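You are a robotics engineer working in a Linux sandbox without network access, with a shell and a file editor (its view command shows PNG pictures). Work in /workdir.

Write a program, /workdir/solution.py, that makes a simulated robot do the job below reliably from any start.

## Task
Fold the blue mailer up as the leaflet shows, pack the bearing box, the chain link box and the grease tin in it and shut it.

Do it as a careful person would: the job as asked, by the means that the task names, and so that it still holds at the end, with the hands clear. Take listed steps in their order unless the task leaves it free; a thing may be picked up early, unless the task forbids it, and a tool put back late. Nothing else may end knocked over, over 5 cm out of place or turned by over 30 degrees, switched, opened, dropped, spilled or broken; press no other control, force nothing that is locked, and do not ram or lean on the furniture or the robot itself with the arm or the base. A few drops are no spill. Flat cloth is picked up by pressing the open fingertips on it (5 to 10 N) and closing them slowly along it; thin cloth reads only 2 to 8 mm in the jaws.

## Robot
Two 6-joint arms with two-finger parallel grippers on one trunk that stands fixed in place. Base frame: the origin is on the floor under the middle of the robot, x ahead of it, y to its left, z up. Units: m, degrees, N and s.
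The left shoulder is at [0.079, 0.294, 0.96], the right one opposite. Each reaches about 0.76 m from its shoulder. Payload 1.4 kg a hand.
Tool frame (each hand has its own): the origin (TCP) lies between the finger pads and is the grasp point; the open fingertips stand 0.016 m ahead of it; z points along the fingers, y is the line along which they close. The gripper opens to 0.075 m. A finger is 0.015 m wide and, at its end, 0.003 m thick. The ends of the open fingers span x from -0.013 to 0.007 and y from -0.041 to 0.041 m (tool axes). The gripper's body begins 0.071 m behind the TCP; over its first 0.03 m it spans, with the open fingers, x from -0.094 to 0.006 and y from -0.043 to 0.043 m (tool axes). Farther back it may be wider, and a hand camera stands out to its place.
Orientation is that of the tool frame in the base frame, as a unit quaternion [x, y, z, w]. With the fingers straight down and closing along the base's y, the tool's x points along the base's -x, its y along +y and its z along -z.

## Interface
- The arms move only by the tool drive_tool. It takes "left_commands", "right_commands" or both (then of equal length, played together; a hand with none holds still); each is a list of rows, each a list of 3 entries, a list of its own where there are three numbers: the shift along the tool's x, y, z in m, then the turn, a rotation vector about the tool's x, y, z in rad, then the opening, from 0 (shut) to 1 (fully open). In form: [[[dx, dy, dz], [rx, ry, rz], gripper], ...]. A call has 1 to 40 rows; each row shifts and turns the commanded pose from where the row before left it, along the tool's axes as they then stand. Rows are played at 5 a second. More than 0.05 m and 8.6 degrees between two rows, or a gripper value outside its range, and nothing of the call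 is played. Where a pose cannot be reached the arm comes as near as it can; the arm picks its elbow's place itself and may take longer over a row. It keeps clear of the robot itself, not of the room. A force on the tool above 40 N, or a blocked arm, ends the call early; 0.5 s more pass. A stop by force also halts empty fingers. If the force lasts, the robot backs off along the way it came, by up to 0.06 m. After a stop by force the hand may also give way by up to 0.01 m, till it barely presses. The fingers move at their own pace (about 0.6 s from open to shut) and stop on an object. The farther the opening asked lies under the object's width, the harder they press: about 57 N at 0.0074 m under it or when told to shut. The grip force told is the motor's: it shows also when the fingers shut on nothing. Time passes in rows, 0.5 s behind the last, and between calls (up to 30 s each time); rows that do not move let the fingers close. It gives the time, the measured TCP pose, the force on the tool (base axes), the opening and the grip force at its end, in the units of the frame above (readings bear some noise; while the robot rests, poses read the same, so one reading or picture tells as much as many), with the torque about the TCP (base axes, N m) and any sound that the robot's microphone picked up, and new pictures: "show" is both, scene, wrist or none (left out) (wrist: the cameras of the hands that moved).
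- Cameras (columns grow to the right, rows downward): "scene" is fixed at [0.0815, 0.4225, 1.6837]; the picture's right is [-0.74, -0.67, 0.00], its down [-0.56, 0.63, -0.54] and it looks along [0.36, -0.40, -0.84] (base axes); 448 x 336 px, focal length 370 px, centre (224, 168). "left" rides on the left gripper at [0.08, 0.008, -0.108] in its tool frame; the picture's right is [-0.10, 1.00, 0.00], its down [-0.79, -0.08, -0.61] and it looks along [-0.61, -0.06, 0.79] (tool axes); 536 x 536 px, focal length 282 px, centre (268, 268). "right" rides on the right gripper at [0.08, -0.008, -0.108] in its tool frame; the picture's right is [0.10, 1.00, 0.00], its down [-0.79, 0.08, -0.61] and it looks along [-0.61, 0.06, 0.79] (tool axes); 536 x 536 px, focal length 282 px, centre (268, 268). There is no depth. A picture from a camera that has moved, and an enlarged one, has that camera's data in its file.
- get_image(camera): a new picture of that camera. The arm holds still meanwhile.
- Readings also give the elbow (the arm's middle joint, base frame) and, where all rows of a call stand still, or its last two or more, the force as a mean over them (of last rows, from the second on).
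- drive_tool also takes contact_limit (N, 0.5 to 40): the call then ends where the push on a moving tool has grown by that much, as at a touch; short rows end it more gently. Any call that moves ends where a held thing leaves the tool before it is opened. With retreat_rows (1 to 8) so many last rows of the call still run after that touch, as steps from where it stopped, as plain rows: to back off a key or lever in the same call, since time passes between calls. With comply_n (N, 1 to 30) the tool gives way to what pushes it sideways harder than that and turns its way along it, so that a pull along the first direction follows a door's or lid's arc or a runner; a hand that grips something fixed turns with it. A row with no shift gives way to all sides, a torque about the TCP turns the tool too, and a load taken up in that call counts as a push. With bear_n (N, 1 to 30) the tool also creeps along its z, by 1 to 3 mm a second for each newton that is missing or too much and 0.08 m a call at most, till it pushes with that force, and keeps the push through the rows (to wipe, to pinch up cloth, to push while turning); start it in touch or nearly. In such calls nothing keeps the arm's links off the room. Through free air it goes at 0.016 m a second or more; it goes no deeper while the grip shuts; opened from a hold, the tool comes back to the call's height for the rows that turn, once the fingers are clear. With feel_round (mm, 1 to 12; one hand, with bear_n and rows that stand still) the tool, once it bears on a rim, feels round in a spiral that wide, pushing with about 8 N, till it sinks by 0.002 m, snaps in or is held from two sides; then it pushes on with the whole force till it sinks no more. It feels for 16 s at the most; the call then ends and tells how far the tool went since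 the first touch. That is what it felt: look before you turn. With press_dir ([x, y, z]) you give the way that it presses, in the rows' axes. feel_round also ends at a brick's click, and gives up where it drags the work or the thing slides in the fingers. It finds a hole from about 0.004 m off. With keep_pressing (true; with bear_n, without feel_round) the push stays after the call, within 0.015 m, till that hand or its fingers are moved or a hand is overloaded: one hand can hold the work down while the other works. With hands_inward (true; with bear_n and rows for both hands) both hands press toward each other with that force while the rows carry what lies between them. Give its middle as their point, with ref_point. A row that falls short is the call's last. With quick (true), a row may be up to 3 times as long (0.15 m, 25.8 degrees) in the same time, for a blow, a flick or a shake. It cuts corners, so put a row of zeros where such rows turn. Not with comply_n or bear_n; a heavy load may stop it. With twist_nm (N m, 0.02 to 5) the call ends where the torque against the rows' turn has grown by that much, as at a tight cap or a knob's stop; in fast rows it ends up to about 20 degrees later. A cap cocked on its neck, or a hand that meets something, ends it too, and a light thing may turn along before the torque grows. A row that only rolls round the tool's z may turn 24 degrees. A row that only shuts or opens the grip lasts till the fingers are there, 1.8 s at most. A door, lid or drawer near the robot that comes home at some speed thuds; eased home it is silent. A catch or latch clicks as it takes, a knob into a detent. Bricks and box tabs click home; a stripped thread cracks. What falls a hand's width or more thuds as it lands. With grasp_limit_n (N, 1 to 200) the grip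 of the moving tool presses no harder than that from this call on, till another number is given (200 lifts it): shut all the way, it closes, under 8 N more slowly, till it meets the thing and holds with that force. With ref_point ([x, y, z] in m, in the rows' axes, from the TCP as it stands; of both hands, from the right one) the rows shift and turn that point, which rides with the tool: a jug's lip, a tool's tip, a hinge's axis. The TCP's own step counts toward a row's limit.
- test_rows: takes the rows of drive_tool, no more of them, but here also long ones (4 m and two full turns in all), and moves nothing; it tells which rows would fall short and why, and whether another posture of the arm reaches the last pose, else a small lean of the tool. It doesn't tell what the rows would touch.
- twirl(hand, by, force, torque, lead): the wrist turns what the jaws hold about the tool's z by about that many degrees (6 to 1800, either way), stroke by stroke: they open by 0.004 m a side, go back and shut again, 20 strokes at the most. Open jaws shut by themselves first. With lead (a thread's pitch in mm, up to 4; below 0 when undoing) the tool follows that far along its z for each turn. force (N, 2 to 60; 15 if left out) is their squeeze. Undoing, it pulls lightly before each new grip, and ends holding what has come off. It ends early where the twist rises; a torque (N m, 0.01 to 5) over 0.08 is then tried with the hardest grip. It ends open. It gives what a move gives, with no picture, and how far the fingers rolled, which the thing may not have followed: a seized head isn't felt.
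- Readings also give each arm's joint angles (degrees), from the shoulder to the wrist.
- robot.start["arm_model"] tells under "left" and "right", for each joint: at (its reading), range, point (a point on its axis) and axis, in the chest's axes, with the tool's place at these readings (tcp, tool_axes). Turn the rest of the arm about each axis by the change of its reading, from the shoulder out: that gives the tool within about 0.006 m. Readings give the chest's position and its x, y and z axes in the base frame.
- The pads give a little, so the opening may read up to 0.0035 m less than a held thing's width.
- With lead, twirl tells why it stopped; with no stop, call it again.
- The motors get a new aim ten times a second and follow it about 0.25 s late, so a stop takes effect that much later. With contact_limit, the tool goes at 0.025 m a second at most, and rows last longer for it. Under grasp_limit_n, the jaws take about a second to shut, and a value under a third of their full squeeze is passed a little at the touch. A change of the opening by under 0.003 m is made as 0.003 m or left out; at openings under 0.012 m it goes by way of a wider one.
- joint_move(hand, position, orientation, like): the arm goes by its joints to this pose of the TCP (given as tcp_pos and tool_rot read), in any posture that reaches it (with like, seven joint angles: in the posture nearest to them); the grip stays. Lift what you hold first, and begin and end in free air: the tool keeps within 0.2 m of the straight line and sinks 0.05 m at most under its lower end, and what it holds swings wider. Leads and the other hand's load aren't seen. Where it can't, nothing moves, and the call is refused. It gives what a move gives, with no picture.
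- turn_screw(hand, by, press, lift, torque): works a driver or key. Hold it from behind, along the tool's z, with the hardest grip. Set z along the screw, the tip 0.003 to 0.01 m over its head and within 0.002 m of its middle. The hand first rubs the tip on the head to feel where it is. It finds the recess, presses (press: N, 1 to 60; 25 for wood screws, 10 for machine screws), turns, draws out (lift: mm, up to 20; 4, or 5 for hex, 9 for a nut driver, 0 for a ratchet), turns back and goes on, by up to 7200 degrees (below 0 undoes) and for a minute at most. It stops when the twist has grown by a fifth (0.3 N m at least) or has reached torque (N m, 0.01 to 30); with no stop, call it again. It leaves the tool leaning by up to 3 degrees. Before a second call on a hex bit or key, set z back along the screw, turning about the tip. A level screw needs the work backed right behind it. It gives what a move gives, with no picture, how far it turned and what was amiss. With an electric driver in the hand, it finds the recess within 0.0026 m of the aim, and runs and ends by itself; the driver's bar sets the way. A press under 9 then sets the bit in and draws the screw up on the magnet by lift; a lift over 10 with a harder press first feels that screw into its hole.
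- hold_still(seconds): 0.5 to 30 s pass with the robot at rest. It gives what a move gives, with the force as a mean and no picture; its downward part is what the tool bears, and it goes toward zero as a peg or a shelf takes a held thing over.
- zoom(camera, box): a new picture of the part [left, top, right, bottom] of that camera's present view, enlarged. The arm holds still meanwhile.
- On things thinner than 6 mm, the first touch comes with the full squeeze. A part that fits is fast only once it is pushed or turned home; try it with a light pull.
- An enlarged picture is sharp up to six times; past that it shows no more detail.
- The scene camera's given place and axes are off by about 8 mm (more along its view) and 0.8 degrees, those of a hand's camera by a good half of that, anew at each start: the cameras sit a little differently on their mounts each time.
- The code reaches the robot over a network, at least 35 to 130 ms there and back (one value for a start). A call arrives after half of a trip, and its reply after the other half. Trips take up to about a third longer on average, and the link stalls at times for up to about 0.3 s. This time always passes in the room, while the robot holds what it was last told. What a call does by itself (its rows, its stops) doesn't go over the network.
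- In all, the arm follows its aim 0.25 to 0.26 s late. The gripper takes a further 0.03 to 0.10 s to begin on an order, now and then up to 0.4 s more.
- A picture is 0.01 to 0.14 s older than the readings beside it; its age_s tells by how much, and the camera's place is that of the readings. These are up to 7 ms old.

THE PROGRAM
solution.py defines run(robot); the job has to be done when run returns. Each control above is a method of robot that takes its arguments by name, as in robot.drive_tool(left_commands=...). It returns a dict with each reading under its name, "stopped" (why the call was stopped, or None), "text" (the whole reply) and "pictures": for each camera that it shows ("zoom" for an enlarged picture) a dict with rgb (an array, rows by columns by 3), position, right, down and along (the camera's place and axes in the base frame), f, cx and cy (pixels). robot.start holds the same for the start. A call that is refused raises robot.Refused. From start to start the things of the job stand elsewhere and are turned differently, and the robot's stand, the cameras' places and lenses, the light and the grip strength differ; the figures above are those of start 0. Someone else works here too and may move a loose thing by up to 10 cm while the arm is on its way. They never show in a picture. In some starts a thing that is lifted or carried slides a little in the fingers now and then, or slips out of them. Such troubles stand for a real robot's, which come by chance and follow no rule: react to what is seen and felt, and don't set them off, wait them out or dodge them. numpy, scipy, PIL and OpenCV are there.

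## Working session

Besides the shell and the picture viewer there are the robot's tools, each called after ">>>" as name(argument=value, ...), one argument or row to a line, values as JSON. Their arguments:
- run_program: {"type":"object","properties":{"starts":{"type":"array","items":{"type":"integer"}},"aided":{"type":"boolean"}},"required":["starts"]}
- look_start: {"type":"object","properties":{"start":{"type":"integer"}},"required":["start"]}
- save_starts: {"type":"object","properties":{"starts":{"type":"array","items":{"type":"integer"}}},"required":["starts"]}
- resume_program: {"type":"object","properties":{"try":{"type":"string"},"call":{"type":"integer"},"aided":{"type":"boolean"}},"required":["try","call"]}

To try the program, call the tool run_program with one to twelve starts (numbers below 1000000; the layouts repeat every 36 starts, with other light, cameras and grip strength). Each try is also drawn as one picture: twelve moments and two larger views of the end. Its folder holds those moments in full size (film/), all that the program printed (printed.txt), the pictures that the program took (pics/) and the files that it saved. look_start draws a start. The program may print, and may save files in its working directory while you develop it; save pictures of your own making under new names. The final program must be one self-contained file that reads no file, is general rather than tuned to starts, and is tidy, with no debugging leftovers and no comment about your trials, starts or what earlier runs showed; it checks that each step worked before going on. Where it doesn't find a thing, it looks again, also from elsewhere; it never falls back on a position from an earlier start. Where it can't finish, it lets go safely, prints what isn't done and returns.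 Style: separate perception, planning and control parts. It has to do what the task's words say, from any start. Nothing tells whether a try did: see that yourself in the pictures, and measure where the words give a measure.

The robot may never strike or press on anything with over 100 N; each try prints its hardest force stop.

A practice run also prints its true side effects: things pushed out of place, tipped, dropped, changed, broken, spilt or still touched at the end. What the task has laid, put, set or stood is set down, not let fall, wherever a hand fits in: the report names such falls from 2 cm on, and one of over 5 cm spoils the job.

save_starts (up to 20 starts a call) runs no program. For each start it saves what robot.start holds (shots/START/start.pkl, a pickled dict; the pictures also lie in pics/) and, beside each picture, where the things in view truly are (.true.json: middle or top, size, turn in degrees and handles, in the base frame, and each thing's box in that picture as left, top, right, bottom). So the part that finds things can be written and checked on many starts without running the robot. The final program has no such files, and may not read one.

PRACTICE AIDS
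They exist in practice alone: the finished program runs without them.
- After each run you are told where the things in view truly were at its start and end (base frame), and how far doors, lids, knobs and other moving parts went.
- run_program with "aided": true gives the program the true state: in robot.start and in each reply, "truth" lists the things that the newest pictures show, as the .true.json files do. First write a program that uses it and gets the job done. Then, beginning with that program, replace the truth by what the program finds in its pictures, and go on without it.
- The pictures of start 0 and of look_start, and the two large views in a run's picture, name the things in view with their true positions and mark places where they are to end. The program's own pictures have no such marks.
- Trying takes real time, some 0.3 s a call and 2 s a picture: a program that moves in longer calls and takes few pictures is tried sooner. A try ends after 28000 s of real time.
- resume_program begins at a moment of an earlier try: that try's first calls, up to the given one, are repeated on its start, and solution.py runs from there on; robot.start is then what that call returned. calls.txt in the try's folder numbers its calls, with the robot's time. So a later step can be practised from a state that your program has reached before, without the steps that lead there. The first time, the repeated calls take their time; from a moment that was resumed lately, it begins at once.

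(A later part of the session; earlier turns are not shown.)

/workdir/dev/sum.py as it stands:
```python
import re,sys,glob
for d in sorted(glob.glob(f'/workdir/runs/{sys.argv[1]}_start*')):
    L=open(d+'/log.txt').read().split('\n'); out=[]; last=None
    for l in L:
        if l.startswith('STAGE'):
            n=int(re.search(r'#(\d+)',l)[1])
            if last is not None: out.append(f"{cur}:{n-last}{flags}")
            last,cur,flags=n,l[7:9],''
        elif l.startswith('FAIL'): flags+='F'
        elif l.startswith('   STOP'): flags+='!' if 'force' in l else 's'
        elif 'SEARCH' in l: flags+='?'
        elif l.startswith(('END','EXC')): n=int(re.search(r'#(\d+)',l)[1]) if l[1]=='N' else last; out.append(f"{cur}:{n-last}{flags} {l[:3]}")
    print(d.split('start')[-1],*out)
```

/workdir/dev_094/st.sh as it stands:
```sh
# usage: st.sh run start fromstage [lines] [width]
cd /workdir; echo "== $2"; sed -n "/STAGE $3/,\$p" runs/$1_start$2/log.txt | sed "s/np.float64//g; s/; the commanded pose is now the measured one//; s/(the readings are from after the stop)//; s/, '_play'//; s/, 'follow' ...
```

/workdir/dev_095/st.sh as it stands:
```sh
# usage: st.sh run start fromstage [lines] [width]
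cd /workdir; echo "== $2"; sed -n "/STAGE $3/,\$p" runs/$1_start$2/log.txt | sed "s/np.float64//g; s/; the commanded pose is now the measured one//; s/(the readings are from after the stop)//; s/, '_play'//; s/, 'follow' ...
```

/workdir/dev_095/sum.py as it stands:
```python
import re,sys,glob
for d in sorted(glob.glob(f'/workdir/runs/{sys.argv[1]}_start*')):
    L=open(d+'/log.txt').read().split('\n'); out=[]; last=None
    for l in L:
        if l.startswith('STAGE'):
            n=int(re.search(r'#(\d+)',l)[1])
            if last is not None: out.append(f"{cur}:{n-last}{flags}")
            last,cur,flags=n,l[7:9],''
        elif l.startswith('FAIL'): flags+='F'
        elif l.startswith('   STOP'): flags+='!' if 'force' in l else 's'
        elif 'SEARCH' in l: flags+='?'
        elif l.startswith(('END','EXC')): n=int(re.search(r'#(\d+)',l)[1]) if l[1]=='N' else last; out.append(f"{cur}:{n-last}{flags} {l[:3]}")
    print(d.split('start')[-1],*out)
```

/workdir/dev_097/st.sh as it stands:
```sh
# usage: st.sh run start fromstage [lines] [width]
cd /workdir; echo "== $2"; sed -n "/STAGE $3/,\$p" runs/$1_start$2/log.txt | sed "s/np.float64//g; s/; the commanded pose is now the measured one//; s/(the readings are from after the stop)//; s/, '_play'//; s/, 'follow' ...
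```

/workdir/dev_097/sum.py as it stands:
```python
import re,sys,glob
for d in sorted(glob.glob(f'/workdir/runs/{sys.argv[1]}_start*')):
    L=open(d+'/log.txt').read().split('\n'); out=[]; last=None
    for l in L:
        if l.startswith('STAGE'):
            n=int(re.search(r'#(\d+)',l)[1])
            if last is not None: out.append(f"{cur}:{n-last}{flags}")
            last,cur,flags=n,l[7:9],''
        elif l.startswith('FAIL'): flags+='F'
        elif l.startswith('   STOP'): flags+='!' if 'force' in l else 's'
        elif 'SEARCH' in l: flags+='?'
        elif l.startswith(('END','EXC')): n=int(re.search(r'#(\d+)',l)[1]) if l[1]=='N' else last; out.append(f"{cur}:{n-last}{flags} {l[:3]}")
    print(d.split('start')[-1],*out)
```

```bash
cd /workdir; python3 dev/sum.py 097; sh dev/st.sh 097 72 s09 200 150 | grep -v '^plan' | awk '!(/see#/ && $1==p){print} {p=$1}' | head -110
```

```text
72 00:41 01:70 02:55 03:31 04:9 05:16 06:30 07:28 08:27 09:211FFF END
73 00:41 01:83 02:63 03:26 04:10 05:13 06:29 07:30 08:75 09:38 10:39 11:51 12:34 13:13 14:20 15:21 END
75 00:41 01:75 02:54 03:34 04:10 05:14 06:31 07:28 08:29 09:106F 10:37 11:56 12:34 13:13 14:21 15:21 END
76 00:41 01:72F 02:65 03:26 04:8 05:75F 06:39 07:42 08:28 09:35 10:35 11:61 12:44 13:14 14:20 15:19 END
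77 00:41 01:84 02:71F 03:38 04:8 05:14 06:29 07:40 08:28 09:35 10:21 11:51 12:32 13:15 14:21 15:20 END
79 00:41 01:78 02:55 03:23 04:9 05:14 06:26 07:32 08:15 09:35 10:19 11:60 12:32 13:15 14:19 15:18 END
80 00:41 01:76 02:63 03:49 04:10 05:14 06:30 07:29 08:17 09:38 10:19 11:65 12:38 13:16 14:30 15:17 END
81 00:40 01:67 02:53 03:26 04:8 05:15 06:33 07:29 08:15 09:61 10:19 11:50 12:26 13:14 14:19 15:15 END
82 00:40 01:69? 02:55 03:26 04:10 05:32F 06:26 07:32 08:27 09:70 10:20s 11:70F 12:25 13:13 14:22 15:21 END
83 00:83F 01:90 02:53 03:36 04:8 05:14 06:27 07:28 08:30 09:74s 10:39 11:50 12:14 13:24 14:26 15:15 END
84 00:40 01:74 02:56 03:25 04:12 05:18 06:29 07:42 08:29 09:131F 10:40 11:50 12:31 13:13 14:21 15:20 END
86 00:41 01:70 02:55 03:26 04:8 05:14 06:31 07:30 08:27 09:57 10:19 11:58 12:23 13:28 14:19 15:21 END
== 72
STAGE s09 roll in the right side wall #307 t817
  see#311 [0.391 0.236] -4 s0.99/265 innerL=12(1) innerR=6(1) 
  see#317 [0.39  0.236] -4 s0.93/135 innerL=12(1) innerR=6(1) 
      #319 ebL=90
      #320 back=86
      #321 ebL=87
  see#324 [0.391 0.236] -4 s0.91/234 back=85 ebL=87 innerL=13(1) innerR=6(1) 
  see#326 [0.388 0.235] -4 s0.95/143 innerL=13(1) innerR=6(1) 
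      #329 front=88
  see#332 [0.394 0.238] -3 s0.82/309 innerL=13(1) innerR=5(1) 
      #334 innerR=9 outerR=90 topR=21 M=[0.4, 0.241, 0.742] -2 t0
     > roll_s sweep [90, 15, 88, 88] err [1 3 4] F [-2 -5  2] | T 90 21 9 88 86
      #335 topR=63
     > roll_s sweep [90, 45, 88, 88] err [12 -2  5] F [ 2 -1  1] | T 90 63 11 88 86
      #336 topR=77
     > roll_s sweep [90, 45, 88, 88] err [ 7 -2  3] F [-1 -4  3] | T 90 77 10 88 86
      #337 innerR=40 topR=99
     > roll_s lower [90, 75, 88, 88] err [4 0 7] F [-2 -5  4] | T 90 99 40 88 86
      #338 innerR=81 topR=84
     > roll_s pinch [] err [6 3 8] F [1 1 1] | T 90 84 81 88 86
     > roll_s iron [] err [ 2  2 14] F [-2 -2 19] | T 89 85 81 88 86
      #342 ebR=88 innerR=49 outerR=54 topR=57
     > roll_s leave [90, 90, 88, 88] err [ 1 -3 -3] F [ 0  0 -1] | T 54 57 49 88 86
  see#344 [0.393 0.237] -3 s0.64/279 front=88 back=85 innerL=13(1) ebR=93(88) outerR=92(54) innerR=90(49) [outerR, innerR]
  see#346 [0.392 0.238] -2 s0.66/456 front=88 back=85 innerL=13(1) ebR=93(88) outerR=96(52) innerR=90(48) [outerR, innerR]
  see#349 [0.39  0.236] -3 s0.89/164 innerL=13(1) efR=86(89) innerR=51(48) 
  see#354 [0.393 0.24 ] -2 s0.86/306 innerL=13(1) efR=86(89) innerR=52(48) 
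      #355 ebR=91 innerR=52 outerR=57 topR=64
      #358 innerR=48 outerR=90 topR=55
     > roll_s sweep [90, 57, 88, 88] err [0 1 1] F [-3 -6  1] | T 90 55 48 87 86
      #359 innerR=60 outerR=85 topR=70
     > roll_s sweep [90, 57, 88, 88] err [ 0 -5 -7] F [-2 -6  1] | T 85 70 60 87 86
      #360 innerR=70 outerR=88 topR=82
     > roll_s lower [90, 75, 88, 88] err [-2 -3 -7] F [-3 -5  2] | T 88 82 70 87 86
      #361 innerR=109 topR=71
     > roll_s pinch [] err [ 0 -2 -4] F [ 2  4 -3] | T 90 71 109 87 85
     > roll_s iron [] err [-4 -2  3] F [-2 -2 18] | T 90 71 109 87 85
     > roll_s leave [90, 90, 88, 88] err [ 1 -5 -4] F [-1  1 -2] | T 90 69 109 87 85
  see#367 [0.394 0.238] -2 s0.90/267 front=87 back=84 innerL=13(1) efR=86(90) outerR=90 innerR=92(109) [innerR]
  see#369 [0.394 0.239] -2 s0.91/502 front=87 back=85 innerL=13(1) efR=86(90) outerR=90 innerR=92(109) [innerR]
  see#371 [0.394 0.239] -2 s0.92/618 front=87 back=85 innerL=13(1) efR=86(90) outerR=90 innerR=92(109) [innerR]
  see#373 [0.391 0.239] -1 s0.94/124 innerL=13(1) efR=86(90) innerR=94(108) 
     > seat_s work [] err [-6 -1 -4] F [-1  2 17] | T 90 70 108 87 85
     > seat_s leave [] err [-2 -1  0] F [-1 -1 -2] | T 90 70 108 87 85
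  see#380 [0.394 0.239] -2 s0.92/274 front=87 back=85 innerL=13(1) efR=86(90) outerR=90 innerR=94(108) 
  see#382 [0.393 0.238] -2 s0.94/142 ebL=89(87) innerL=13(1) efR=86(90) innerR=94(108) 
     > seat_s work [] err [-4  1 -2] F [-1  0 16] | T 90 70 107 87 85
     > seat_s leave [] err [1 0 3] F [ 1  2 -1] | T 90 70 108 88 85
  see#387 [0.394 0.238] -2 s0.90/252 front=87 back=84 innerL=13(1) efR=86(90) outerR=90 innerR=94(108) 
  see#389 [0.394 0.237] -2 s0.93/142 ebL=90(87) innerL=13(1) efR=86(90) innerR=95(107) 
     > seat_s work [] err [-3  1 -2] F [-1  2 18] | T 90 70 107 87 85
     > seat_s leave [] err [ 1 -2  0] F [-1  0 -2] | T 90 70 107 88 85
  see#394 [0.395 0.238] -2 s0.93/263 front=87 back=84 innerL=13(1) efR=86(90) outerR=90 innerR=93(107) 
FAIL the tabs of the inner_right wall would not click home [run, work, attempt, close_side, until]
free_hands #394
  see#402 [0.391 0.238] -2 s0.95/285 front=87 back=86 ebL=87 efL=89 innerL=13(1) ebR=87 efR=87 outerR=82(90) innerR=52(107) [ebR, efR, outerR, innerR]
  see#404 [0.393 0.237] -2 s0.94/470 front=87 back=85 ebL=87 efL=89 innerL=12(1) ebR=83(90) efR=101(90) outerR=92 innerR=57(107) [ebR, efR]
  see#406 [0.394 0.238] -2 s0.92/791 front=87 back=85 ebL=87 efL=89 innerL=12(1) ebR=78(90) efR=108(90) outerR=90 innerR=58(107) [ebR, efR, innerR]
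  see#408 [0.392 0.239] -2 s0.94/157 innerL=12(1) efR=85(90) innerR=93(107) 
      #412 M=[0.397, 0.23, 0.741] 1 t0
     > seat_s work [] err [-15  -4 -19] F [1 0 1] | T 90 70 107 88 85
     > seat_s leave [] err [ 7 20 29] F [ 0 -1 -1] | T 90 70 107 88 85
  see#415 [0.389 0.223] 0 s0.95/446 front=87 back=85 innerL=11(1) efR=85(90) outerR=90 innerR=94(107) [innerR]
  see#417 [0.389 0.224] 0 s0.96/762 front=87 back=85 innerL=11(1) efR=85(90) outerR=90 innerR=93(107) 
  see#419 [0.386 0.223] 1 s0.91/153 innerL=11(1) efR=85(90) innerR=93(107) 
      #423 outerL=24 M=[0.384, 0.197, 0.741] 7 t0
     > seat_s work [] err [-19 -16 -44] F [0 1 1] | T 90 70 107 88 85
     > seat_s leave [] err [ 6 14 12] F [ 0  0 -2] | T 90 70 107 88 85
  see#426 [0.377 0.192] 6 s0.95/395 front=87 back=85 innerL=11(1) efR=85(90) outerR=90 innerR=93(107) [innerR]
  see#428 [0.377 0.193] 6 s0.94/686 front=87 back=85 innerL=11(1) efR=85(90) outerR=90 innerR=93(107) 
  see#430 [0.376 0.194] 6 s0.91/181 innerL=11(1) efR=85(90) innerR=93(107) 
     > seat_s work [] err [-2  1 -2] F [-3 -2  8] | T 90 70 106 87 84
     > seat_s leave [] err [ 8 10 16] F [ 0  1 -1] | T 90 70 106 87 84
  see#437 [0.378 0.193] 7 s0.94/405 front=87 back=83 innerL=11(1) efR=85(90) outerR=90 innerR=93(106) 
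  see#439 [0.377 0.193] 7 s0.92/168 innerL=11(1) efR=85(90) innerR=93(106) 
      #443 innerR=106
     > seat_s work [] err [-4  0 -2] F [-2 -3  8] | T 90 70 106 87 84
     > seat_s leave [] err [ 8 10 23] F [-2 -1 -2] | T 90 70 106 87 84
  see#446 [0.377 0.192] 7 s0.93/398 front=87 back=83 innerL=11(1) efR=84(90) outerR=90 innerR=91(106) 
  see#448 [0.378 0.193] 7 s0.91/174 innerL=11(1) efR=85(90) innerR=91(106) 
     > seat_s work [] err [-1  6 -3] F [-1  0 15] | T 90 70 106 87 84
     > seat_s leave [] err [ 8 10 17] F [ 0  0 -2] | T 90 70 107 87 84
  see#455 [0.378 0.193] 7 s0.93/403 front=87 back=83 innerL=11(1) efR=84(90) outerR=90 innerR=91(107) 
FAIL the tabs of the inner_right wall would not click home [run, work, attempt, close_side, until]
free_hands #455
  see#462 [0.377 0.193] 7 s0.96/305 front=87 back=83 ebL=86 efL=88 innerL=11(1) ebR=85(90) efR=82(90) outerR=105(90) innerR=91(107) [ebR, efR, outerR,
  see#464 [0.378 0.192] 7 s0.95/672 front=87 back=83 ebL=87 efL=89 innerL=11(1) ebR=84(90) efR=78(90) outerR=90 innerR=75(107) [ebR, innerR]
  see#466 [0.378 0.192] 7 s0.93/995 front=87 back=83 ebL=87 efL=90 innerL=11(1) ebR=83(90) efR=86(90) outerR=90 innerR=81(107) [efR, innerR]
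      #467 back=84
  see#468 [0.377 0.194] 7 s0.94/142 innerL=12(1) ebR=85(90) efR=84(90) innerR=76(106) 
      #472 M=[0.386, 0.189, 0.742] 8 t0
     > seat_s work [] err [ -4   0 -13] F [0 0 1] | T 90 70 106 87 83
     > seat_s leave [] err [12 17 29] F [ 0  0 -1] | T 90 70 106 87 83
  see#475 [0.377 0.186] 8 s0.93/400 front=87 back=82 innerL=11(1) ebR=85(90) efR=84(90) outerR=90 innerR=84(106) [innerR]
  see#477 [0.377 0.186] 8 s0.93/678 front=87 back=82 innerL=11(1) ebR=85(90) efR=84(90) outerR=90 innerR=83(106) [innerR]
  see#479 [0.377 0.185] 8 s0.91/173 innerL=11(1) ebR=85(90) efR=85(90) innerR=91(106) 
      #483 M=[0.382, 0.164, 0.741] 10 t0
     > seat_s work [] err [-14 -10 -44] F [-1  1  1] | T 90 70 106 87 82
     > seat_s leave [] err [11 15 21] F [ 0 -1 -2] | T 90 70 106 87 82
  see#486 [0.376 0.16 ] 10 s0.95/399 front=87 back=82 innerL=10(1) ebR=85(90) efR=85(90) outerR=90 innerR=92(106) 
  see#488 [0.374 0.16 ] 10 s0.95/164 innerL=10(1) ebR=85(90) efR=84(90) innerR=92(106) 
     > seat_s work [] err [ 4  7 -3] F [-1 -1 15] | T 90 70 106 87 82
     > seat_s leave [] err [12 11 12] F [-1  0 -2] | T 90 70 106 87 82
  see#495 [0.374 0.161] 10 s0.96/346 front=87 back=82 innerL=11(1) ebR=85(90) efR=85(90) outerR=90 innerR=91(106) 
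  see#497 [0.375 0.16 ] 10 s0.93/150 innerL=11(1) ebR=85(90) efR=85(90) innerR=91(106) 
     > seat_s work [] err [ 0  4 -4] F [-2 -1 17] | T 90 71 105 87 82
     > seat_s leave [] err [ 8  9 10] F [-1  1 -1] | T 90 70 106 87 82
  see#504 [0.374 0.161] 10 s0.96/359 front=87 back=82 innerL=11(1) ebR=85(90) efR=85(90) outerR=90 innerR=91(106) 
  see#506 [0.375 0.16 ] 10 s0.97/174 innerL=11(1) ebR=85(90) efR=84(90) innerR=91(106) 
```

```bash
cd /workdir; sed -n '/^def roll_stroke/,/^def draw_stroke/p;/^def seat_stroke/,/^def slide_steps/p;/^def corner_clasps/,$p' dev/e_strokes.py
```

```text
def roll_stroke(side, along, lean, flip, mailer):
    """Astride the half raised side, one finger backs the outer wall while the other rolls the
    inner one over the ears and down; then the two pinch its tabs home."""
    outer, inner = sided("outer", side), sided("inner", side)
    wall, drawn = Swing(mailer, outer, side * along), {"back": 88.5, "front": UPRIGHT}

    def astride(angle, roll, radius, tilt, gap, behind=0.0, **more):
        """The outer fingertip is behind the outer wall, at this radius."""
        R, corner = pusher(-wall.out, lean, tilt, flip)
        corner[1] = -np.sign(corner[1]) * gap / 2
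        return Step(at(R, wall.point(angle, radius, -CARD / 2 - behind), corner), gap=gap,
                    bends=curled(side, angle, roll) | drawn, **more)

    def sweeping(angle, roll, behind=0.0, force=0.0):
        """The inner fingertip is on the back of the inner wall; the hand opens as the wall turns over."""
        tilt, gap, reach = (np.interp(angle + roll, (60, 120, 150, 180), values)
                            for values in ((30, 30, 36, 44), (20, 30, 46, 46), (38, 28, 28, 28)))
        R, corner = pusher(-wall.out, lean, tilt, flip)
        corner[1] = np.sign(corner[1]) * (gap / 2 + 2) * MM
        bends = curled(side, angle, roll) | drawn
        point = Swing(mailer.bent(bends), inner, side * along).point(roll / 2, reach * MM, -CARD / 2 - behind)
        return Step(at(R, point, corner), gap=gap * MM, force=force * wall.radial(angle + roll + 90), bends=bends)

    def upright(*rows):
        return [astride(90, max(roll, r), radius * MM, tilt, gap * MM, force=-2 * EZ, speed=0.02)
                for r, radius, tilt, gap in rows]

    now, rolled = mailer.angles[outer], 2 * mailer.angles[inner]
    if rolled > 72:
        roll, tilt = rolled + 10, np.clip(90 - now, 20, 48)
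        approach = [astride(now, rolled, radius, tilt, 0.04, 0.006) for radius in (0.09, 0.052)]
        sweep = [astride(now + k * (90 - now), roll, 0.052, tilt + k * (20 - tilt), 0.04, force=-1.5 * wall.out)
                 for k in np.linspace(0, 1, 7)] + upright((0, 44, 12, 40))
    else:
        roll, start, bowed = 90, sweeping(now, rolled, 0.02), max(rolled, 20)
        approach = [Step(start.pose.shifted(0.015 * wall.out + 0.03 * EZ), gap=start.gap, bends=start.bends), start]
        sweep = [sweeping(angle, bowed, force=1.2) for angle in np.linspace(now, 90, 6)]
        sweep += [sweeping(90, r, force=np.interp(r, (20, 42, 90), (1.5, 3.5, 2.5))) for r in np.linspace(bowed, roll, 8)[1:]]
        sweep += upright((0, 50, 35, 44), (0, 48, 25, 41))
    pinched, ironed = (astride(90, 180, radius, 0, 0.01) for radius in (0.025, 0.01))
    stroke = Stroke(
        handled=side_panels(side), approach=approach, sweep=sweep,
        lower=upright((115, 45, 10, 37), (135, 36, 3, 36), (150, 25, 0, 36)),
        pinch=[pinched] + [Step(pinched.pose, gap=0.0)] * 12,
        ease=[Step(pinched.pose)] * 6,
        iron=[Step(pinched.pose, force=-force * EZ) for force in (4, 8, 12, 15)]
        + [Step(ironed.pose, force=-18 * EZ, speed=0.008)] * 2,
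        relax=[Step(ironed.pose, force=-force * EZ) for force in (12, 6, 2)],
        leave=[Step(ironed.pose, gap=gap * MM) for gap in (13, 13, 13, 18, 24, 30, 30)]
        + [Step(ironed.pose.shifted(0.075 * EZ), bends=ironed.bends)])
    stroke.grips = {"pinch": 50, "ease": 14, "iron": 14, "relax": 14}
    return stroke


def side_rolls(side):
    ways = (18, 23), (22, 20), (14, 26), (18, 26), (10, 32), (14, 30), (18, 20), (10, 26), (22, 16), (10, 38)
    return [partial(roll_stroke, side, -ahead * MM, lean, flip) for flip in (-1, 1) for ahead, lean in ways]


def draw_stroke(wall, side, lean, flip, mailer):
def seat_stroke(side, along, lean, tilt, flip, mailer):
    """The shut fingertips press on the top of the rolled side wall, which sends its tabs home."""
    wall = Swing(mailer, sided("outer", side), side * along)
    R, corner = pusher(-wall.out, lean, tilt, flip)
    top = at(R, wall.point(90, 0.0645, 0.004), corner * [1, -tilt / 20, 1])
    return Stroke(
        handled=side_panels(side),
        approach=[Step(top.shifted(0.025 * EZ), gap=0.0), Step(top.shifted(0.008 * EZ))],
        work=[Step(top, speed=0.02)] + [Step(top, force=-force * EZ) for force in (4, 8, 12, 16, 20, 20, 20)],
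        leave=[Step(top, force=-10 * EZ), Step(top), Step(top.shifted(0.025 * EZ))])


def slide_steps(pose, start, goal):
def corner_clasps(side, push):
    """Holds of the front wall, so near its end that the other hand has room to roll the far side wall."""
    return [[partial(clasp_stroke, "front", side * along * MM, -side * lean, side, force=14, push=push)
             for along, lean in ((65, 34), (68, 32), (72, 30), (65, 38), (72, 34), (60, 36))]]


def seat_designs(side):
    return [partial(seat_stroke, side, along, lean, tilt, flip)
            for tilt in (0, 10, 20) for along in (-0.005, -0.018) for lean in (18, 26, 34) for flip in (-1, 1)]
```

```bash
cd /workdir; cat dev/st.sh; for s in 72 75 82 83 84 81 86; do echo "== $s"; awk '/STAGE s09/{p=1} /STAGE s11/{p=0} p' runs/097_start$s/log.txt | grep -E 'STAGE s10|SOUND|> .*(lower|pinch|iron|leave|work)|FAIL|STOP' | sed 's/  */ /g; s/\[90, [0-9]*, 88, 88\]//; s/roll_s //' | cut -c1-110 | head -$([ $s = 72 ] && echo 14 || echo 40); done
```

```text
# usage: st.sh run start fromstage [lines] [width]
cd /workdir; echo "== $2"; sed -n "/STAGE $3/,\$p" runs/$1_start$2/log.txt | sed "s/np.float64//g; s/; the commanded pose is now the measured one//; s/(the readings are from after the stop)//; s/, '_play'//; s/, 'follow'//; s/'//g" | grep -v '^   STOP\|^  *SOUND.*thud$' | head -${4:-60} | cut -c1-${5:-140}
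== 72
 > lower  err [4 0 7] F [-2 -5 4] | T 90 99 40 88 86
 > pinch [] err [6 3 8] F [1 1 1] | T 90 84 81 88 86
 > iron [] err [ 2 2 14] F [-2 -2 19] | T 89 85 81 88 86
 > leave  err [ 1 -3 -3] F [ 0 0 -1] | T 54 57 49 88 86
 > lower  err [-2 -3 -7] F [-3 -5 2] | T 88 82 70 87 86
 > pinch [] err [ 0 -2 -4] F [ 2 4 -3] | T 90 71 109 87 85
 > iron [] err [-4 -2 3] F [-2 -2 18] | T 90 71 109 87 85
 > leave  err [ 1 -5 -4] F [-1 1 -2] | T 90 69 109 87 85
 > seat_s work [] err [-6 -1 -4] F [-1 2 17] | T 90 70 108 87 85
 > seat_s leave [] err [-2 -1 0] F [-1 -1 -2] | T 90 70 108 87 85
 > seat_s work [] err [-4 1 -2] F [-1 0 16] | T 90 70 107 87 85
 > seat_s leave [] err [1 0 3] F [ 1 2 -1] | T 90 70 108 88 85
 > seat_s work [] err [-3 1 -2] F [-1 2 18] | T 90 70 107 87 85
 > seat_s leave [] err [ 1 -2 0] F [-1 0 -2] | T 90 70 107 88 85
== 75
 > lower  err [ 1 -1 0] F [-2 -5 2] | T 90 94 51 87 85
 > pinch [] err [ 3 -1 2] F [3 3 0] | T 90 69 111 86 85
 > iron [] err [-1 -1 9] F [-4 -4 22] | T 90 69 111 87 85
 > leave  err [ 2 -3 -5] F [-1 -2 0] | T 52 51 65 87 85
 > lower  err [-4 -4 -9] F [-3 -5 1] | T 88 68 88 88 85
 > pinch [] err [-1 -1 -8] F [ 3 5 -2] | T 90 69 111 88 85
 > iron [] err [-5 -1 -1] F [-1 0 18] | T 90 70 110 87 85
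 > leave  err [-1 -3 2] F [ 0 -1 -1] | T 52 51 65 88 85
 > lower  err [ -4 -4 -10] F [-3 -5 1] | T 88 68 88 88 85
 > pinch [] err [-3 -1 -7] F [ 3 5 -1] | T 90 75 105 88 85
 > iron [] err [-8 -1 0] F [-2 -1 18] | T 90 75 105 88 85
 > leave  err [ 0 -5 -3] F [-1 -1 -1] | T 90 77 102 88 85
FAIL right hand out of reach, approached as far as the arm can: row 6 (row 6: the arm would meet the robot's b
 SOUND 419 click, click
 > seat_s work [] err [-3 -1 -3] F [-1 1 15] | T 90 80 99 88 88
 > seat_s leave [] err [-1 -3 -4] F [ 1 0 -2] | T 90 80 99 88 88
STAGE s10 roll in the left side wall #422 t1188
 > lower  err [0 1 0] F [-1 2 5] | T 90 100 45 88 88
 > pinch [] err [ 2 -2 2] F [-3 1 3] | T 90 76 93 88 88
 > iron [] err [-3 -2 5] F [-4 0 30] | T 89 76 95 88 88
 > leave  err [-2 -1 -2] F [ 0 0 -2] | T 52 55 56 88 88
 > lower  err [-2 2 -3] F [-1 1 2] | T 89 76 73 88 88
 > pinch [] err [-2 1 -1] F [-4 -1 1] | T 90 70 110 88 88
 SOUND 455 click, click
 > iron [] err [-4 1 -4] F [-3 0 21] | T 90 82 99 89 88
 > leave  err [-1 -1 -2] F [ 1 0 -2] | T 90 82 98 89 88
== 82
 > lower  err [2 0 6] F [ 0 -2 3] | T 90 99 40 88 86
 > pinch [] err [5 2 7] F [1 0 1] | T 90 83 82 88 86
 > iron [] err [ 0 2 15] F [-2 -3 24] | T 90 83 83 88 86
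 > leave  err [ 0 -2 -2] F [ 0 0 -1] | T 52 56 49 88 86
 > lower  err [-3 -2 -7] F [-2 -5 0] | T 88 83 69 88 86
 > pinch [] err [ 1 -2 -6] F [ 1 3 -3] | T 90 73 108 88 86
 > iron [] err [-4 -2 3] F [-1 -1 19] | T 90 74 106 88 86
 > leave  err [ 0 -3 -4] F [ 0 0 -1] | T 90 79 100 88 86
 SOUND 384 click, click
 > seat_s work [] err [-4 -1 -3] F [-2 1 20] | T 90 85 96 88 85
 > seat_s leave [] err [-1 -2 -1] F [ 0 -1 -2] | T 90 85 95 88 85
STAGE s10 roll in the left side wall #387 t1120
 STOP 399 stopped in row 19 (left hand): the held thing left the tool; the commanded pose is now the measured 
 > lower  err [ 1 1 -2] F [1 1 2] | T 90 89 57 88 88
 > pinch [] err [ 0 2 -1] F [-3 0 0] | T 90 72 108 87 88
 SOUND 403 click, click
 > iron [] err [-3 -1 -1] F [-1 0 23] | T 90 81 100 88 88
 > leave  err [-2 -2 -2] F [ 0 0 -3] | T 90 80 99 88 88
== 83
 > lower  err [ 0 -1 -1] F [-2 -5 2] | T 90 99 45 88 86
 > pinch [] err [4 2 3] F [0 0 0] | T 90 74 96 88 86
 > iron [] err [-1 0 7] F [-2 -1 19] | T 89 73 100 88 86
 > leave  err [ 2 -6 -1] F [-1 -1 -1] | T 52 55 59 88 86
 > lower  err [-3 -4 -9] F [-2 -5 0] | T 88 75 80 88 86
 STOP 423 stopped in row 2 (right hand): the held thing left the tool; the commanded pose is now the measured 
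 > pinch [] err [ 1 -3 -7] F [ 2 3 -3] | T 90 69 111 88 86
 > iron [] err [-6 -3 -1] F [-2 -1 16] | T 90 71 109 88 86
 > leave  err [ 4 -3 1] F [-2 -3 -1] | T 90 77 102 88 86
 SOUND 440 click, click
 > seat_s work [] err [-4 0 -5] F [ 0 1 16] | T 90 84 96 88 86
 > seat_s leave [] err [-1 -2 -2] F [ 0 -1 -2] | T 90 84 96 88 86
STAGE s10 roll in the left side wall #443 t1182
 > lower  err [0 1 0] F [0 0 4] | T 90 100 44 88 88
 > pinch [] err [ 1 -2 2] F [-2 3 3] | T 90 76 93 88 88
 > iron [] err [-4 -3 4] F [-5 1 29] | T 90 75 95 88 88
 > leave  err [-3 -1 -3] F [-1 0 -2] | T 52 55 56 88 88
 > lower  err [-1 1 -2] F [0 1 2] | T 90 76 72 88 88
 > pinch [] err [-1 1 0] F [-4 0 0] | T 90 72 108 88 88
 SOUND 478 click, click
 > iron [] err [-1 0 -1] F [-2 0 23] | T 90 81 100 89 88
 > leave  err [-1 -1 -1] F [ 0 0 -2] | T 90 81 98 89 88
== 84
 > lower  err [ 7 -1 3] F [-2 -6 3] | T 90 99 44 88 86
 > pinch [] err [11 2 3] F [ 0 -2 0] | T 90 81 85 88 86
 > iron [] err [ 5 2 10] F [-1 -1 21] | T 90 81 86 88 86
 > leave  err [ 7 -3 -3] F [-1 -1 -2] | T 52 56 51 88 86
 > lower  err [ 1 -2 -9] F [-3 -5 2] | T 88 81 72 88 85
 > pinch [] err [ 4 -3 -8] F [ 1 5 -2] | T 90 69 111 88 85
 > iron [] err [ 0 -3 2] F [-1 -1 20] | T 90 68 112 88 85
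 > leave  err [ 6 -5 -5] F [-1 -1 -2] | T 90 70 108 88 85
 > seat_s work [] err [ 0 0 -2] F [ 1 1 16] | T 90 70 106 88 85
 > seat_s leave [] err [ 3 -2 3] F [ 0 0 -2] | T 90 70 107 88 85
 > seat_s work [] err [-2 0 -3] F [ 0 1 18] | T 90 71 105 88 85
 > seat_s leave [] err [2 2 4] F [-1 -1 -1] | T 90 70 106 88 85
 > seat_s work [] err [ 1 2 -4] F [ 2 2 16] | T 54 52 66 88 85
 > seat_s leave [] err [2 0 2] F [ 0 0 -2] | T 52 52 66 88 85
FAIL the tabs of the inner_right wall would not click home ['run', 'work', 'attempt', 'close_side', 'until']
 > lower  err [ -4 -4 -10] F [-3 -5 2] | T 88 69 86 88 85
 > pinch [] err [-2 -2 -8] F [2 6 0] | T 90 68 112 88 85
 SOUND 452 click, click
 > iron [] err [-7 -3 -1] F [-4 -4 19] | T 90 80 100 88 87
 > leave  err [ 0 -4 -3] F [ 0 0 -2] | T 90 81 98 88 87
STAGE s10 roll in the left side wall #456 t1276
 > lower  err [1 2 0] F [0 1 5] | T 90 100 44 88 88
 > pinch [] err [2 0 2] F [-3 4 4] | T 90 75 95 88 88
 > iron [] err [-3 -1 3] F [-2 0 26] | T 90 74 97 88 88
 > leave  err [-2 0 -2] F [ 0 0 -2] | T 52 55 58 88 88
 > lower  err [-3 2 -3] F [0 1 2] | T 89 75 75 88 88
 > pinch [] err [-2 2 -2] F [-3 0 1] | T 90 73 107 88 88
 SOUND 492 click, click
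 > iron [] err [-3 1 -3] F [-1 0 21] | T 90 80 100 89 88
 > leave  err [-1 0 -3] F [ 0 -1 -2] | T 90 80 99 89 88
== 81
 > lower  err [1 0 4] F [-2 -5 3] | T 90 99 40 88 86
 > pinch [] err [3 3 4] F [2 2 1] | T 90 84 81 88 86
 > iron [] err [ 0 2 12] F [-3 -2 22] | T 90 84 82 88 86
 > leave  err [ 0 -3 2] F [ 0 -1 -1] | T 52 55 48 88 86
 > lower  err [-3 -2 -6] F [-2 -6 1] | T 88 82 68 88 85
 > pinch [] err [-1 -2 -5] F [ 2 5 -4] | T 90 69 111 88 85
 SOUND 343 click, click
 > iron [] err [-5 -3 2] F [-3 -3 20] | T 90 80 100 88 85
 > leave  err [-1 -3 -1] F [-1 -1 -2] | T 90 81 98 88 85
STAGE s10 roll in the left side wall #347 t892
 > lower  err [ 0 3 -1] F [-1 2 4] | T 90 100 45 88 88
 > pinch [] err [1 3 1] F [-3 1 3] | T 90 73 107 88 88
 SOUND 362 click, click
 > iron [] err [ 0 2 -2] F [ 0 0 20] | T 90 83 98 89 88
 > leave  err [-2 2 -3] F [ 0 0 -1] | T 90 83 97 89 88
== 86
 > lower  err [2 0 4] F [-3 -6 3] | T 90 99 41 88 86
 > pinch [] err [5 3 6] F [2 1 0] | T 90 77 91 88 86
 > iron [] err [ 2 1 13] F [-1 -2 23] | T 90 76 94 88 86
 > leave  err [-1 0 -2] F [-1 0 -1] | T 52 55 55 88 86
 > lower  err [-1 -3 -5] F [-2 -5 2] | T 88 78 74 88 85
 > pinch [] err [ 1 -2 -4] F [2 3 0] | T 90 71 109 88 85
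 SOUND 355 click, click
 > iron [] err [-2 -3 3] F [-3 -3 19] | T 90 80 101 88 86
 > leave  err [-1 -1 -1] F [ 0 0 -1] | T 90 81 99 88 86
STAGE s10 roll in the left side wall #359 t930
 > lower  err [ 1 2 -1] F [0 1 4] | T 90 100 45 88 88
 > pinch [] err [2 1 1] F [-4 2 2] | T 90 73 107 88 88
 SOUND 374 click, click
 > iron [] err [ 2 1 -1] F [-3 1 24] | T 90 81 99 89 88
 > leave  err [-1 -2 -3] F [ 0 0 -2] | T 90 81 98 89 88
```

```bash
cd /workdir; for s in 73 75 76 77 82 83; do echo "== $s"; grep -B5 -A1 '^FAIL' runs/097_start$s/log.txt | sed "s/'//g" | cut -c1-210; done; sh dev/st.sh 097 73 s08 90 130 | grep -E '^plan R lift|^ +#|STAGE' | head -24
```

```text
== 73
== 75
  see#400 [0.389 0.243] 1 s0.91/254 front=88 back=84 ebR=87(90) outerR=90 innerR=90(102) [innerR]
  see#400 [0.389 0.243] 1 s0.68/263 front=88 back=84 efR=87(90) outerR=54(90) innerR=57(102) [outerR, innerR]
  see#402 [0.388 0.243] 1 s0.92/415 front=88 back=84 ebR=87(90) outerR=90 innerR=91(102) [innerR]
  see#402 [0.388 0.242] 2 s0.68/445 front=88 back=84 ebR=87(90) outerR=53(90) innerR=57(102) [outerR, innerR]
  see#402 [0.388 0.243] 1 s0.92/415 front=88 back=84 ebR=87(90) outerR=90 innerR=91(102) [innerR]
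FAIL right hand out of reach, approached as far as the arm can: row 6 (row 6: the arm would meet the robots body; short by 0.004 m and 3.0 degrees) [attempt, close_side, observe, go, follow, _play]
free_hands #403
== 76
      #48 M=[0.394, 0.228, 0.741] 21 t0
  see#50 [0.379 0.232] 21 s0.92/308 [floor]
      #51 M=[0.389, 0.244, 0.741] 15 t0
  see#53 [0.374 0.246] 16 s0.93/290 [floor]
  see#56 [0.374 0.246] 15 s0.92/293 [floor]
FAIL the right arm cannot reach [0.377 0.201 0.804] [place, drag, let_go, move, track]
free_hands #56
--
  see#262 [0.361 0.247] 0 s0.96/418 front=84 efR=49 
  see#262 [0.361 0.247] 0 s0.96/419 front=84 efR=49 
  see#264 [0.361 0.247] 1 s0.96/651 front=84 efR=48 
  see#264 [0.361 0.247] 1 s0.96/653 front=84 efR=48 
  see#264 [0.361 0.247] 1 s0.96/653 front=84 efR=48 
FAIL the ear_front_right would not fold in [run, work, attempt, fold_ear, until]
free_hands #264
== 77
  see#125 [0.376 0.247] 13 s0.95/397 back=86 ebR=-18 ebL=-1 
STAGE s02 raise the front wall #125 t322
plan L lift ear_front_left ear_front_left 0.005 0.052 0 111 (40, 6)..[75 0] 0 -1 m17 
plan R press right [-0.016 -0.185 0  ] (15, 0, 0) m22 
drag [0.435 0.248] -5 press right [ 0  -0.185 0  ] (15, 0, 0) m15 press left [0  0.185 0  ] (15, -25, 45) m16
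FAIL right hand out of reach, approached as far as the arm can: row 5 (row 5: the arm would meet the other arm; short by 0.007 m and 0.0 degrees) [drag, let_go, move, follow, _play]
free_hands #126
== 82
  see#200 [0.371 0.248] 3 s0.87/599 front=76 efL=91 
STAGE s05 fold in the right front ear #200 t566
plan R push ear_front_right -0.012 0.044 166 0.03 0.004 z[ 0.3 0.6 -0.7] z[-0.1 0.8 -0.6] m9 
plan L press left [0  0.19 0 ] (0, 0, 0) m29 
  see#202 [0.37  0.247] 3 s0.91/164 
FAIL right hand out of reach, approached as far as the arm can: row 22 (row 22: the arm would meet the robots body; short by 0.005 m and 3.0 degrees) [fold_ear, perform, begin, prepare, go, follow, _play]
free_hands #206
--
plan R NONE pack_stroke 
plan R NONE pack_stroke 
plan R pack bearing box 270 28 6 83 m2 
plan R NONE pack_stroke 
plan R NONE pack_stroke 
FAIL there is no room to take the bearing box [work, attempt, pack_all, pack, plan_packing]
free_hands #431
== 83
STAGE s00 find the blank #0 t0
      #1 M=[0.444, 0.207, 0.741] -14 t0
  misfits [1.3, 0.2, 1.2, 2.3, 1.4, 1.5, 0.7, 0.9, 1.0, 0.8, 0.4, 0.7, 0.4, 0.7, 0.3, 0.5, 2.8] tips [right, left] [0.433 0.205] -14
FAIL the pictures of the blank do not agree [run, run, work, attempt, calibrate]
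free_hands #40
STAGE s08 raise the right side wall #295 t780
plan R lift outer_right inner_right 0.0 0.061 20 104 (9, 6.0)..[70 0] 0 -1 m10 
      #297 outerL=40
plan R lift outer_right inner_right 0.0 0.061 20 104 (9, 6.5)..[70 0] 0 -1 m11 
plan R lift outer_right inner_right 0.0 0.061 20 104 (9, 7.0)..[70 0] 0 -1 m11 
plan R lift outer_right inner_right 0.0 0.061 20 104 (9, 7.5)..[70 0] 0 -1 m11 
plan R lift outer_right inner_right 0.0 0.061 20 104 (9, 8.0)..[70 0] 0 -1 m11 
plan R lift outer_right inner_right 0.0 0.061 20 104 (9, 8.5)..[70 0] 0 -1 m11 
      #366 innerR=13 outerR=40 topR=18
      #367 innerR=7 outerR=82 topR=12
      #368 innerR=1 topR=6
STAGE s09 roll in the right side wall #370 t1034
      #372 outerR=39
      #376 ebR=89
      #378 ebR=86 front=69
      #382 ebL=90
      #383 back=87
      #384 ebL=86
      #393 back=84 front=88 M=[0.382, 0.247, 0.742] 0 t0
      #398 ebR=91 innerR=12 outerR=90 topR=19
      #399 topR=61
      #400 topR=75
      #401 innerR=51 topR=96
      #402 efR=90 innerR=110 topR=70
```

```bash
cd /workdir; ls dev; wc -l dev/[a-w]_*.py; cat dev/mk.sh; cat dev/z1.py
```

```text
a_base.py
b_model.py
b_spares.py
c_arm.py
d_see.py
d_spares.py
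e_plan.py
e_strokes.py
e_tpack.py
e_ulid.py
f_ctl.py
g_job.py
g_kpack.py
g_llid.py
lib.sh
mk.sh
mont.py
old
show.sh
st.sh
sum.py
x_dev.py
z1.py
z2.py
   122 dev/a_base.py
   190 dev/b_model.py
    26 dev/b_spares.py
   152 dev/c_arm.py
   422 dev/d_see.py
    82 dev/d_spares.py
   272 dev/e_plan.py
   558 dev/e_strokes.py
    48 dev/e_tpack.py
   111 dev/e_ulid.py
   222 dev/f_ctl.py
   474 dev/g_job.py
   122 dev/g_kpack.py
    46 dev/g_llid.py
  2847 total
cd /workdir; cat dev/[a-w]_*.py dev/x_dev.py "$@" > solution.py; python3 -m py_compile solution.py
@around(Worker,'play')
def _(plain,job,hand,stroke,*parts):
    kind=stroke.design.func.__name__ if stroke.design else 'shut_stroke' if 'lid' in stroke.handled else ''
    if kind not in ('roll_stroke','seat_stroke','tuck_in_stroke','shut_stroke','tuck_bend_stroke'): return plain(job,hand,stroke,*parts)
    for name in parts or stroke.parts:
        steps=stroke.parts[name]
        n=7 if (kind,name) in (('roll_stroke','sweep'),('tuck_in_stroke','work')) else 99
        for i in range(0,len(steps),n):
            s=copy(stroke); s.parts={name:steps[i:i+n]}; plain(job,hand,s,name); T=true_angles(job.body.robot); sd=side_of(hand)
            keys=[sided(k,sd) for k in ('outer','top','inner')]+['front','back'] if kind[:4] in 'rollseat' else ['lid','tuck','wing_left','wing_right','back']
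            if name not in ('ease','relax','approach','release'): log('     >',kind[:6],name,[round(v) for v in (steps[i:i+n][-1].bends or {}).values()],err(job.body,hand),'| T',*['%.0f'%T.get(k,-99) for k in keys])
Job.TRIES=3
```

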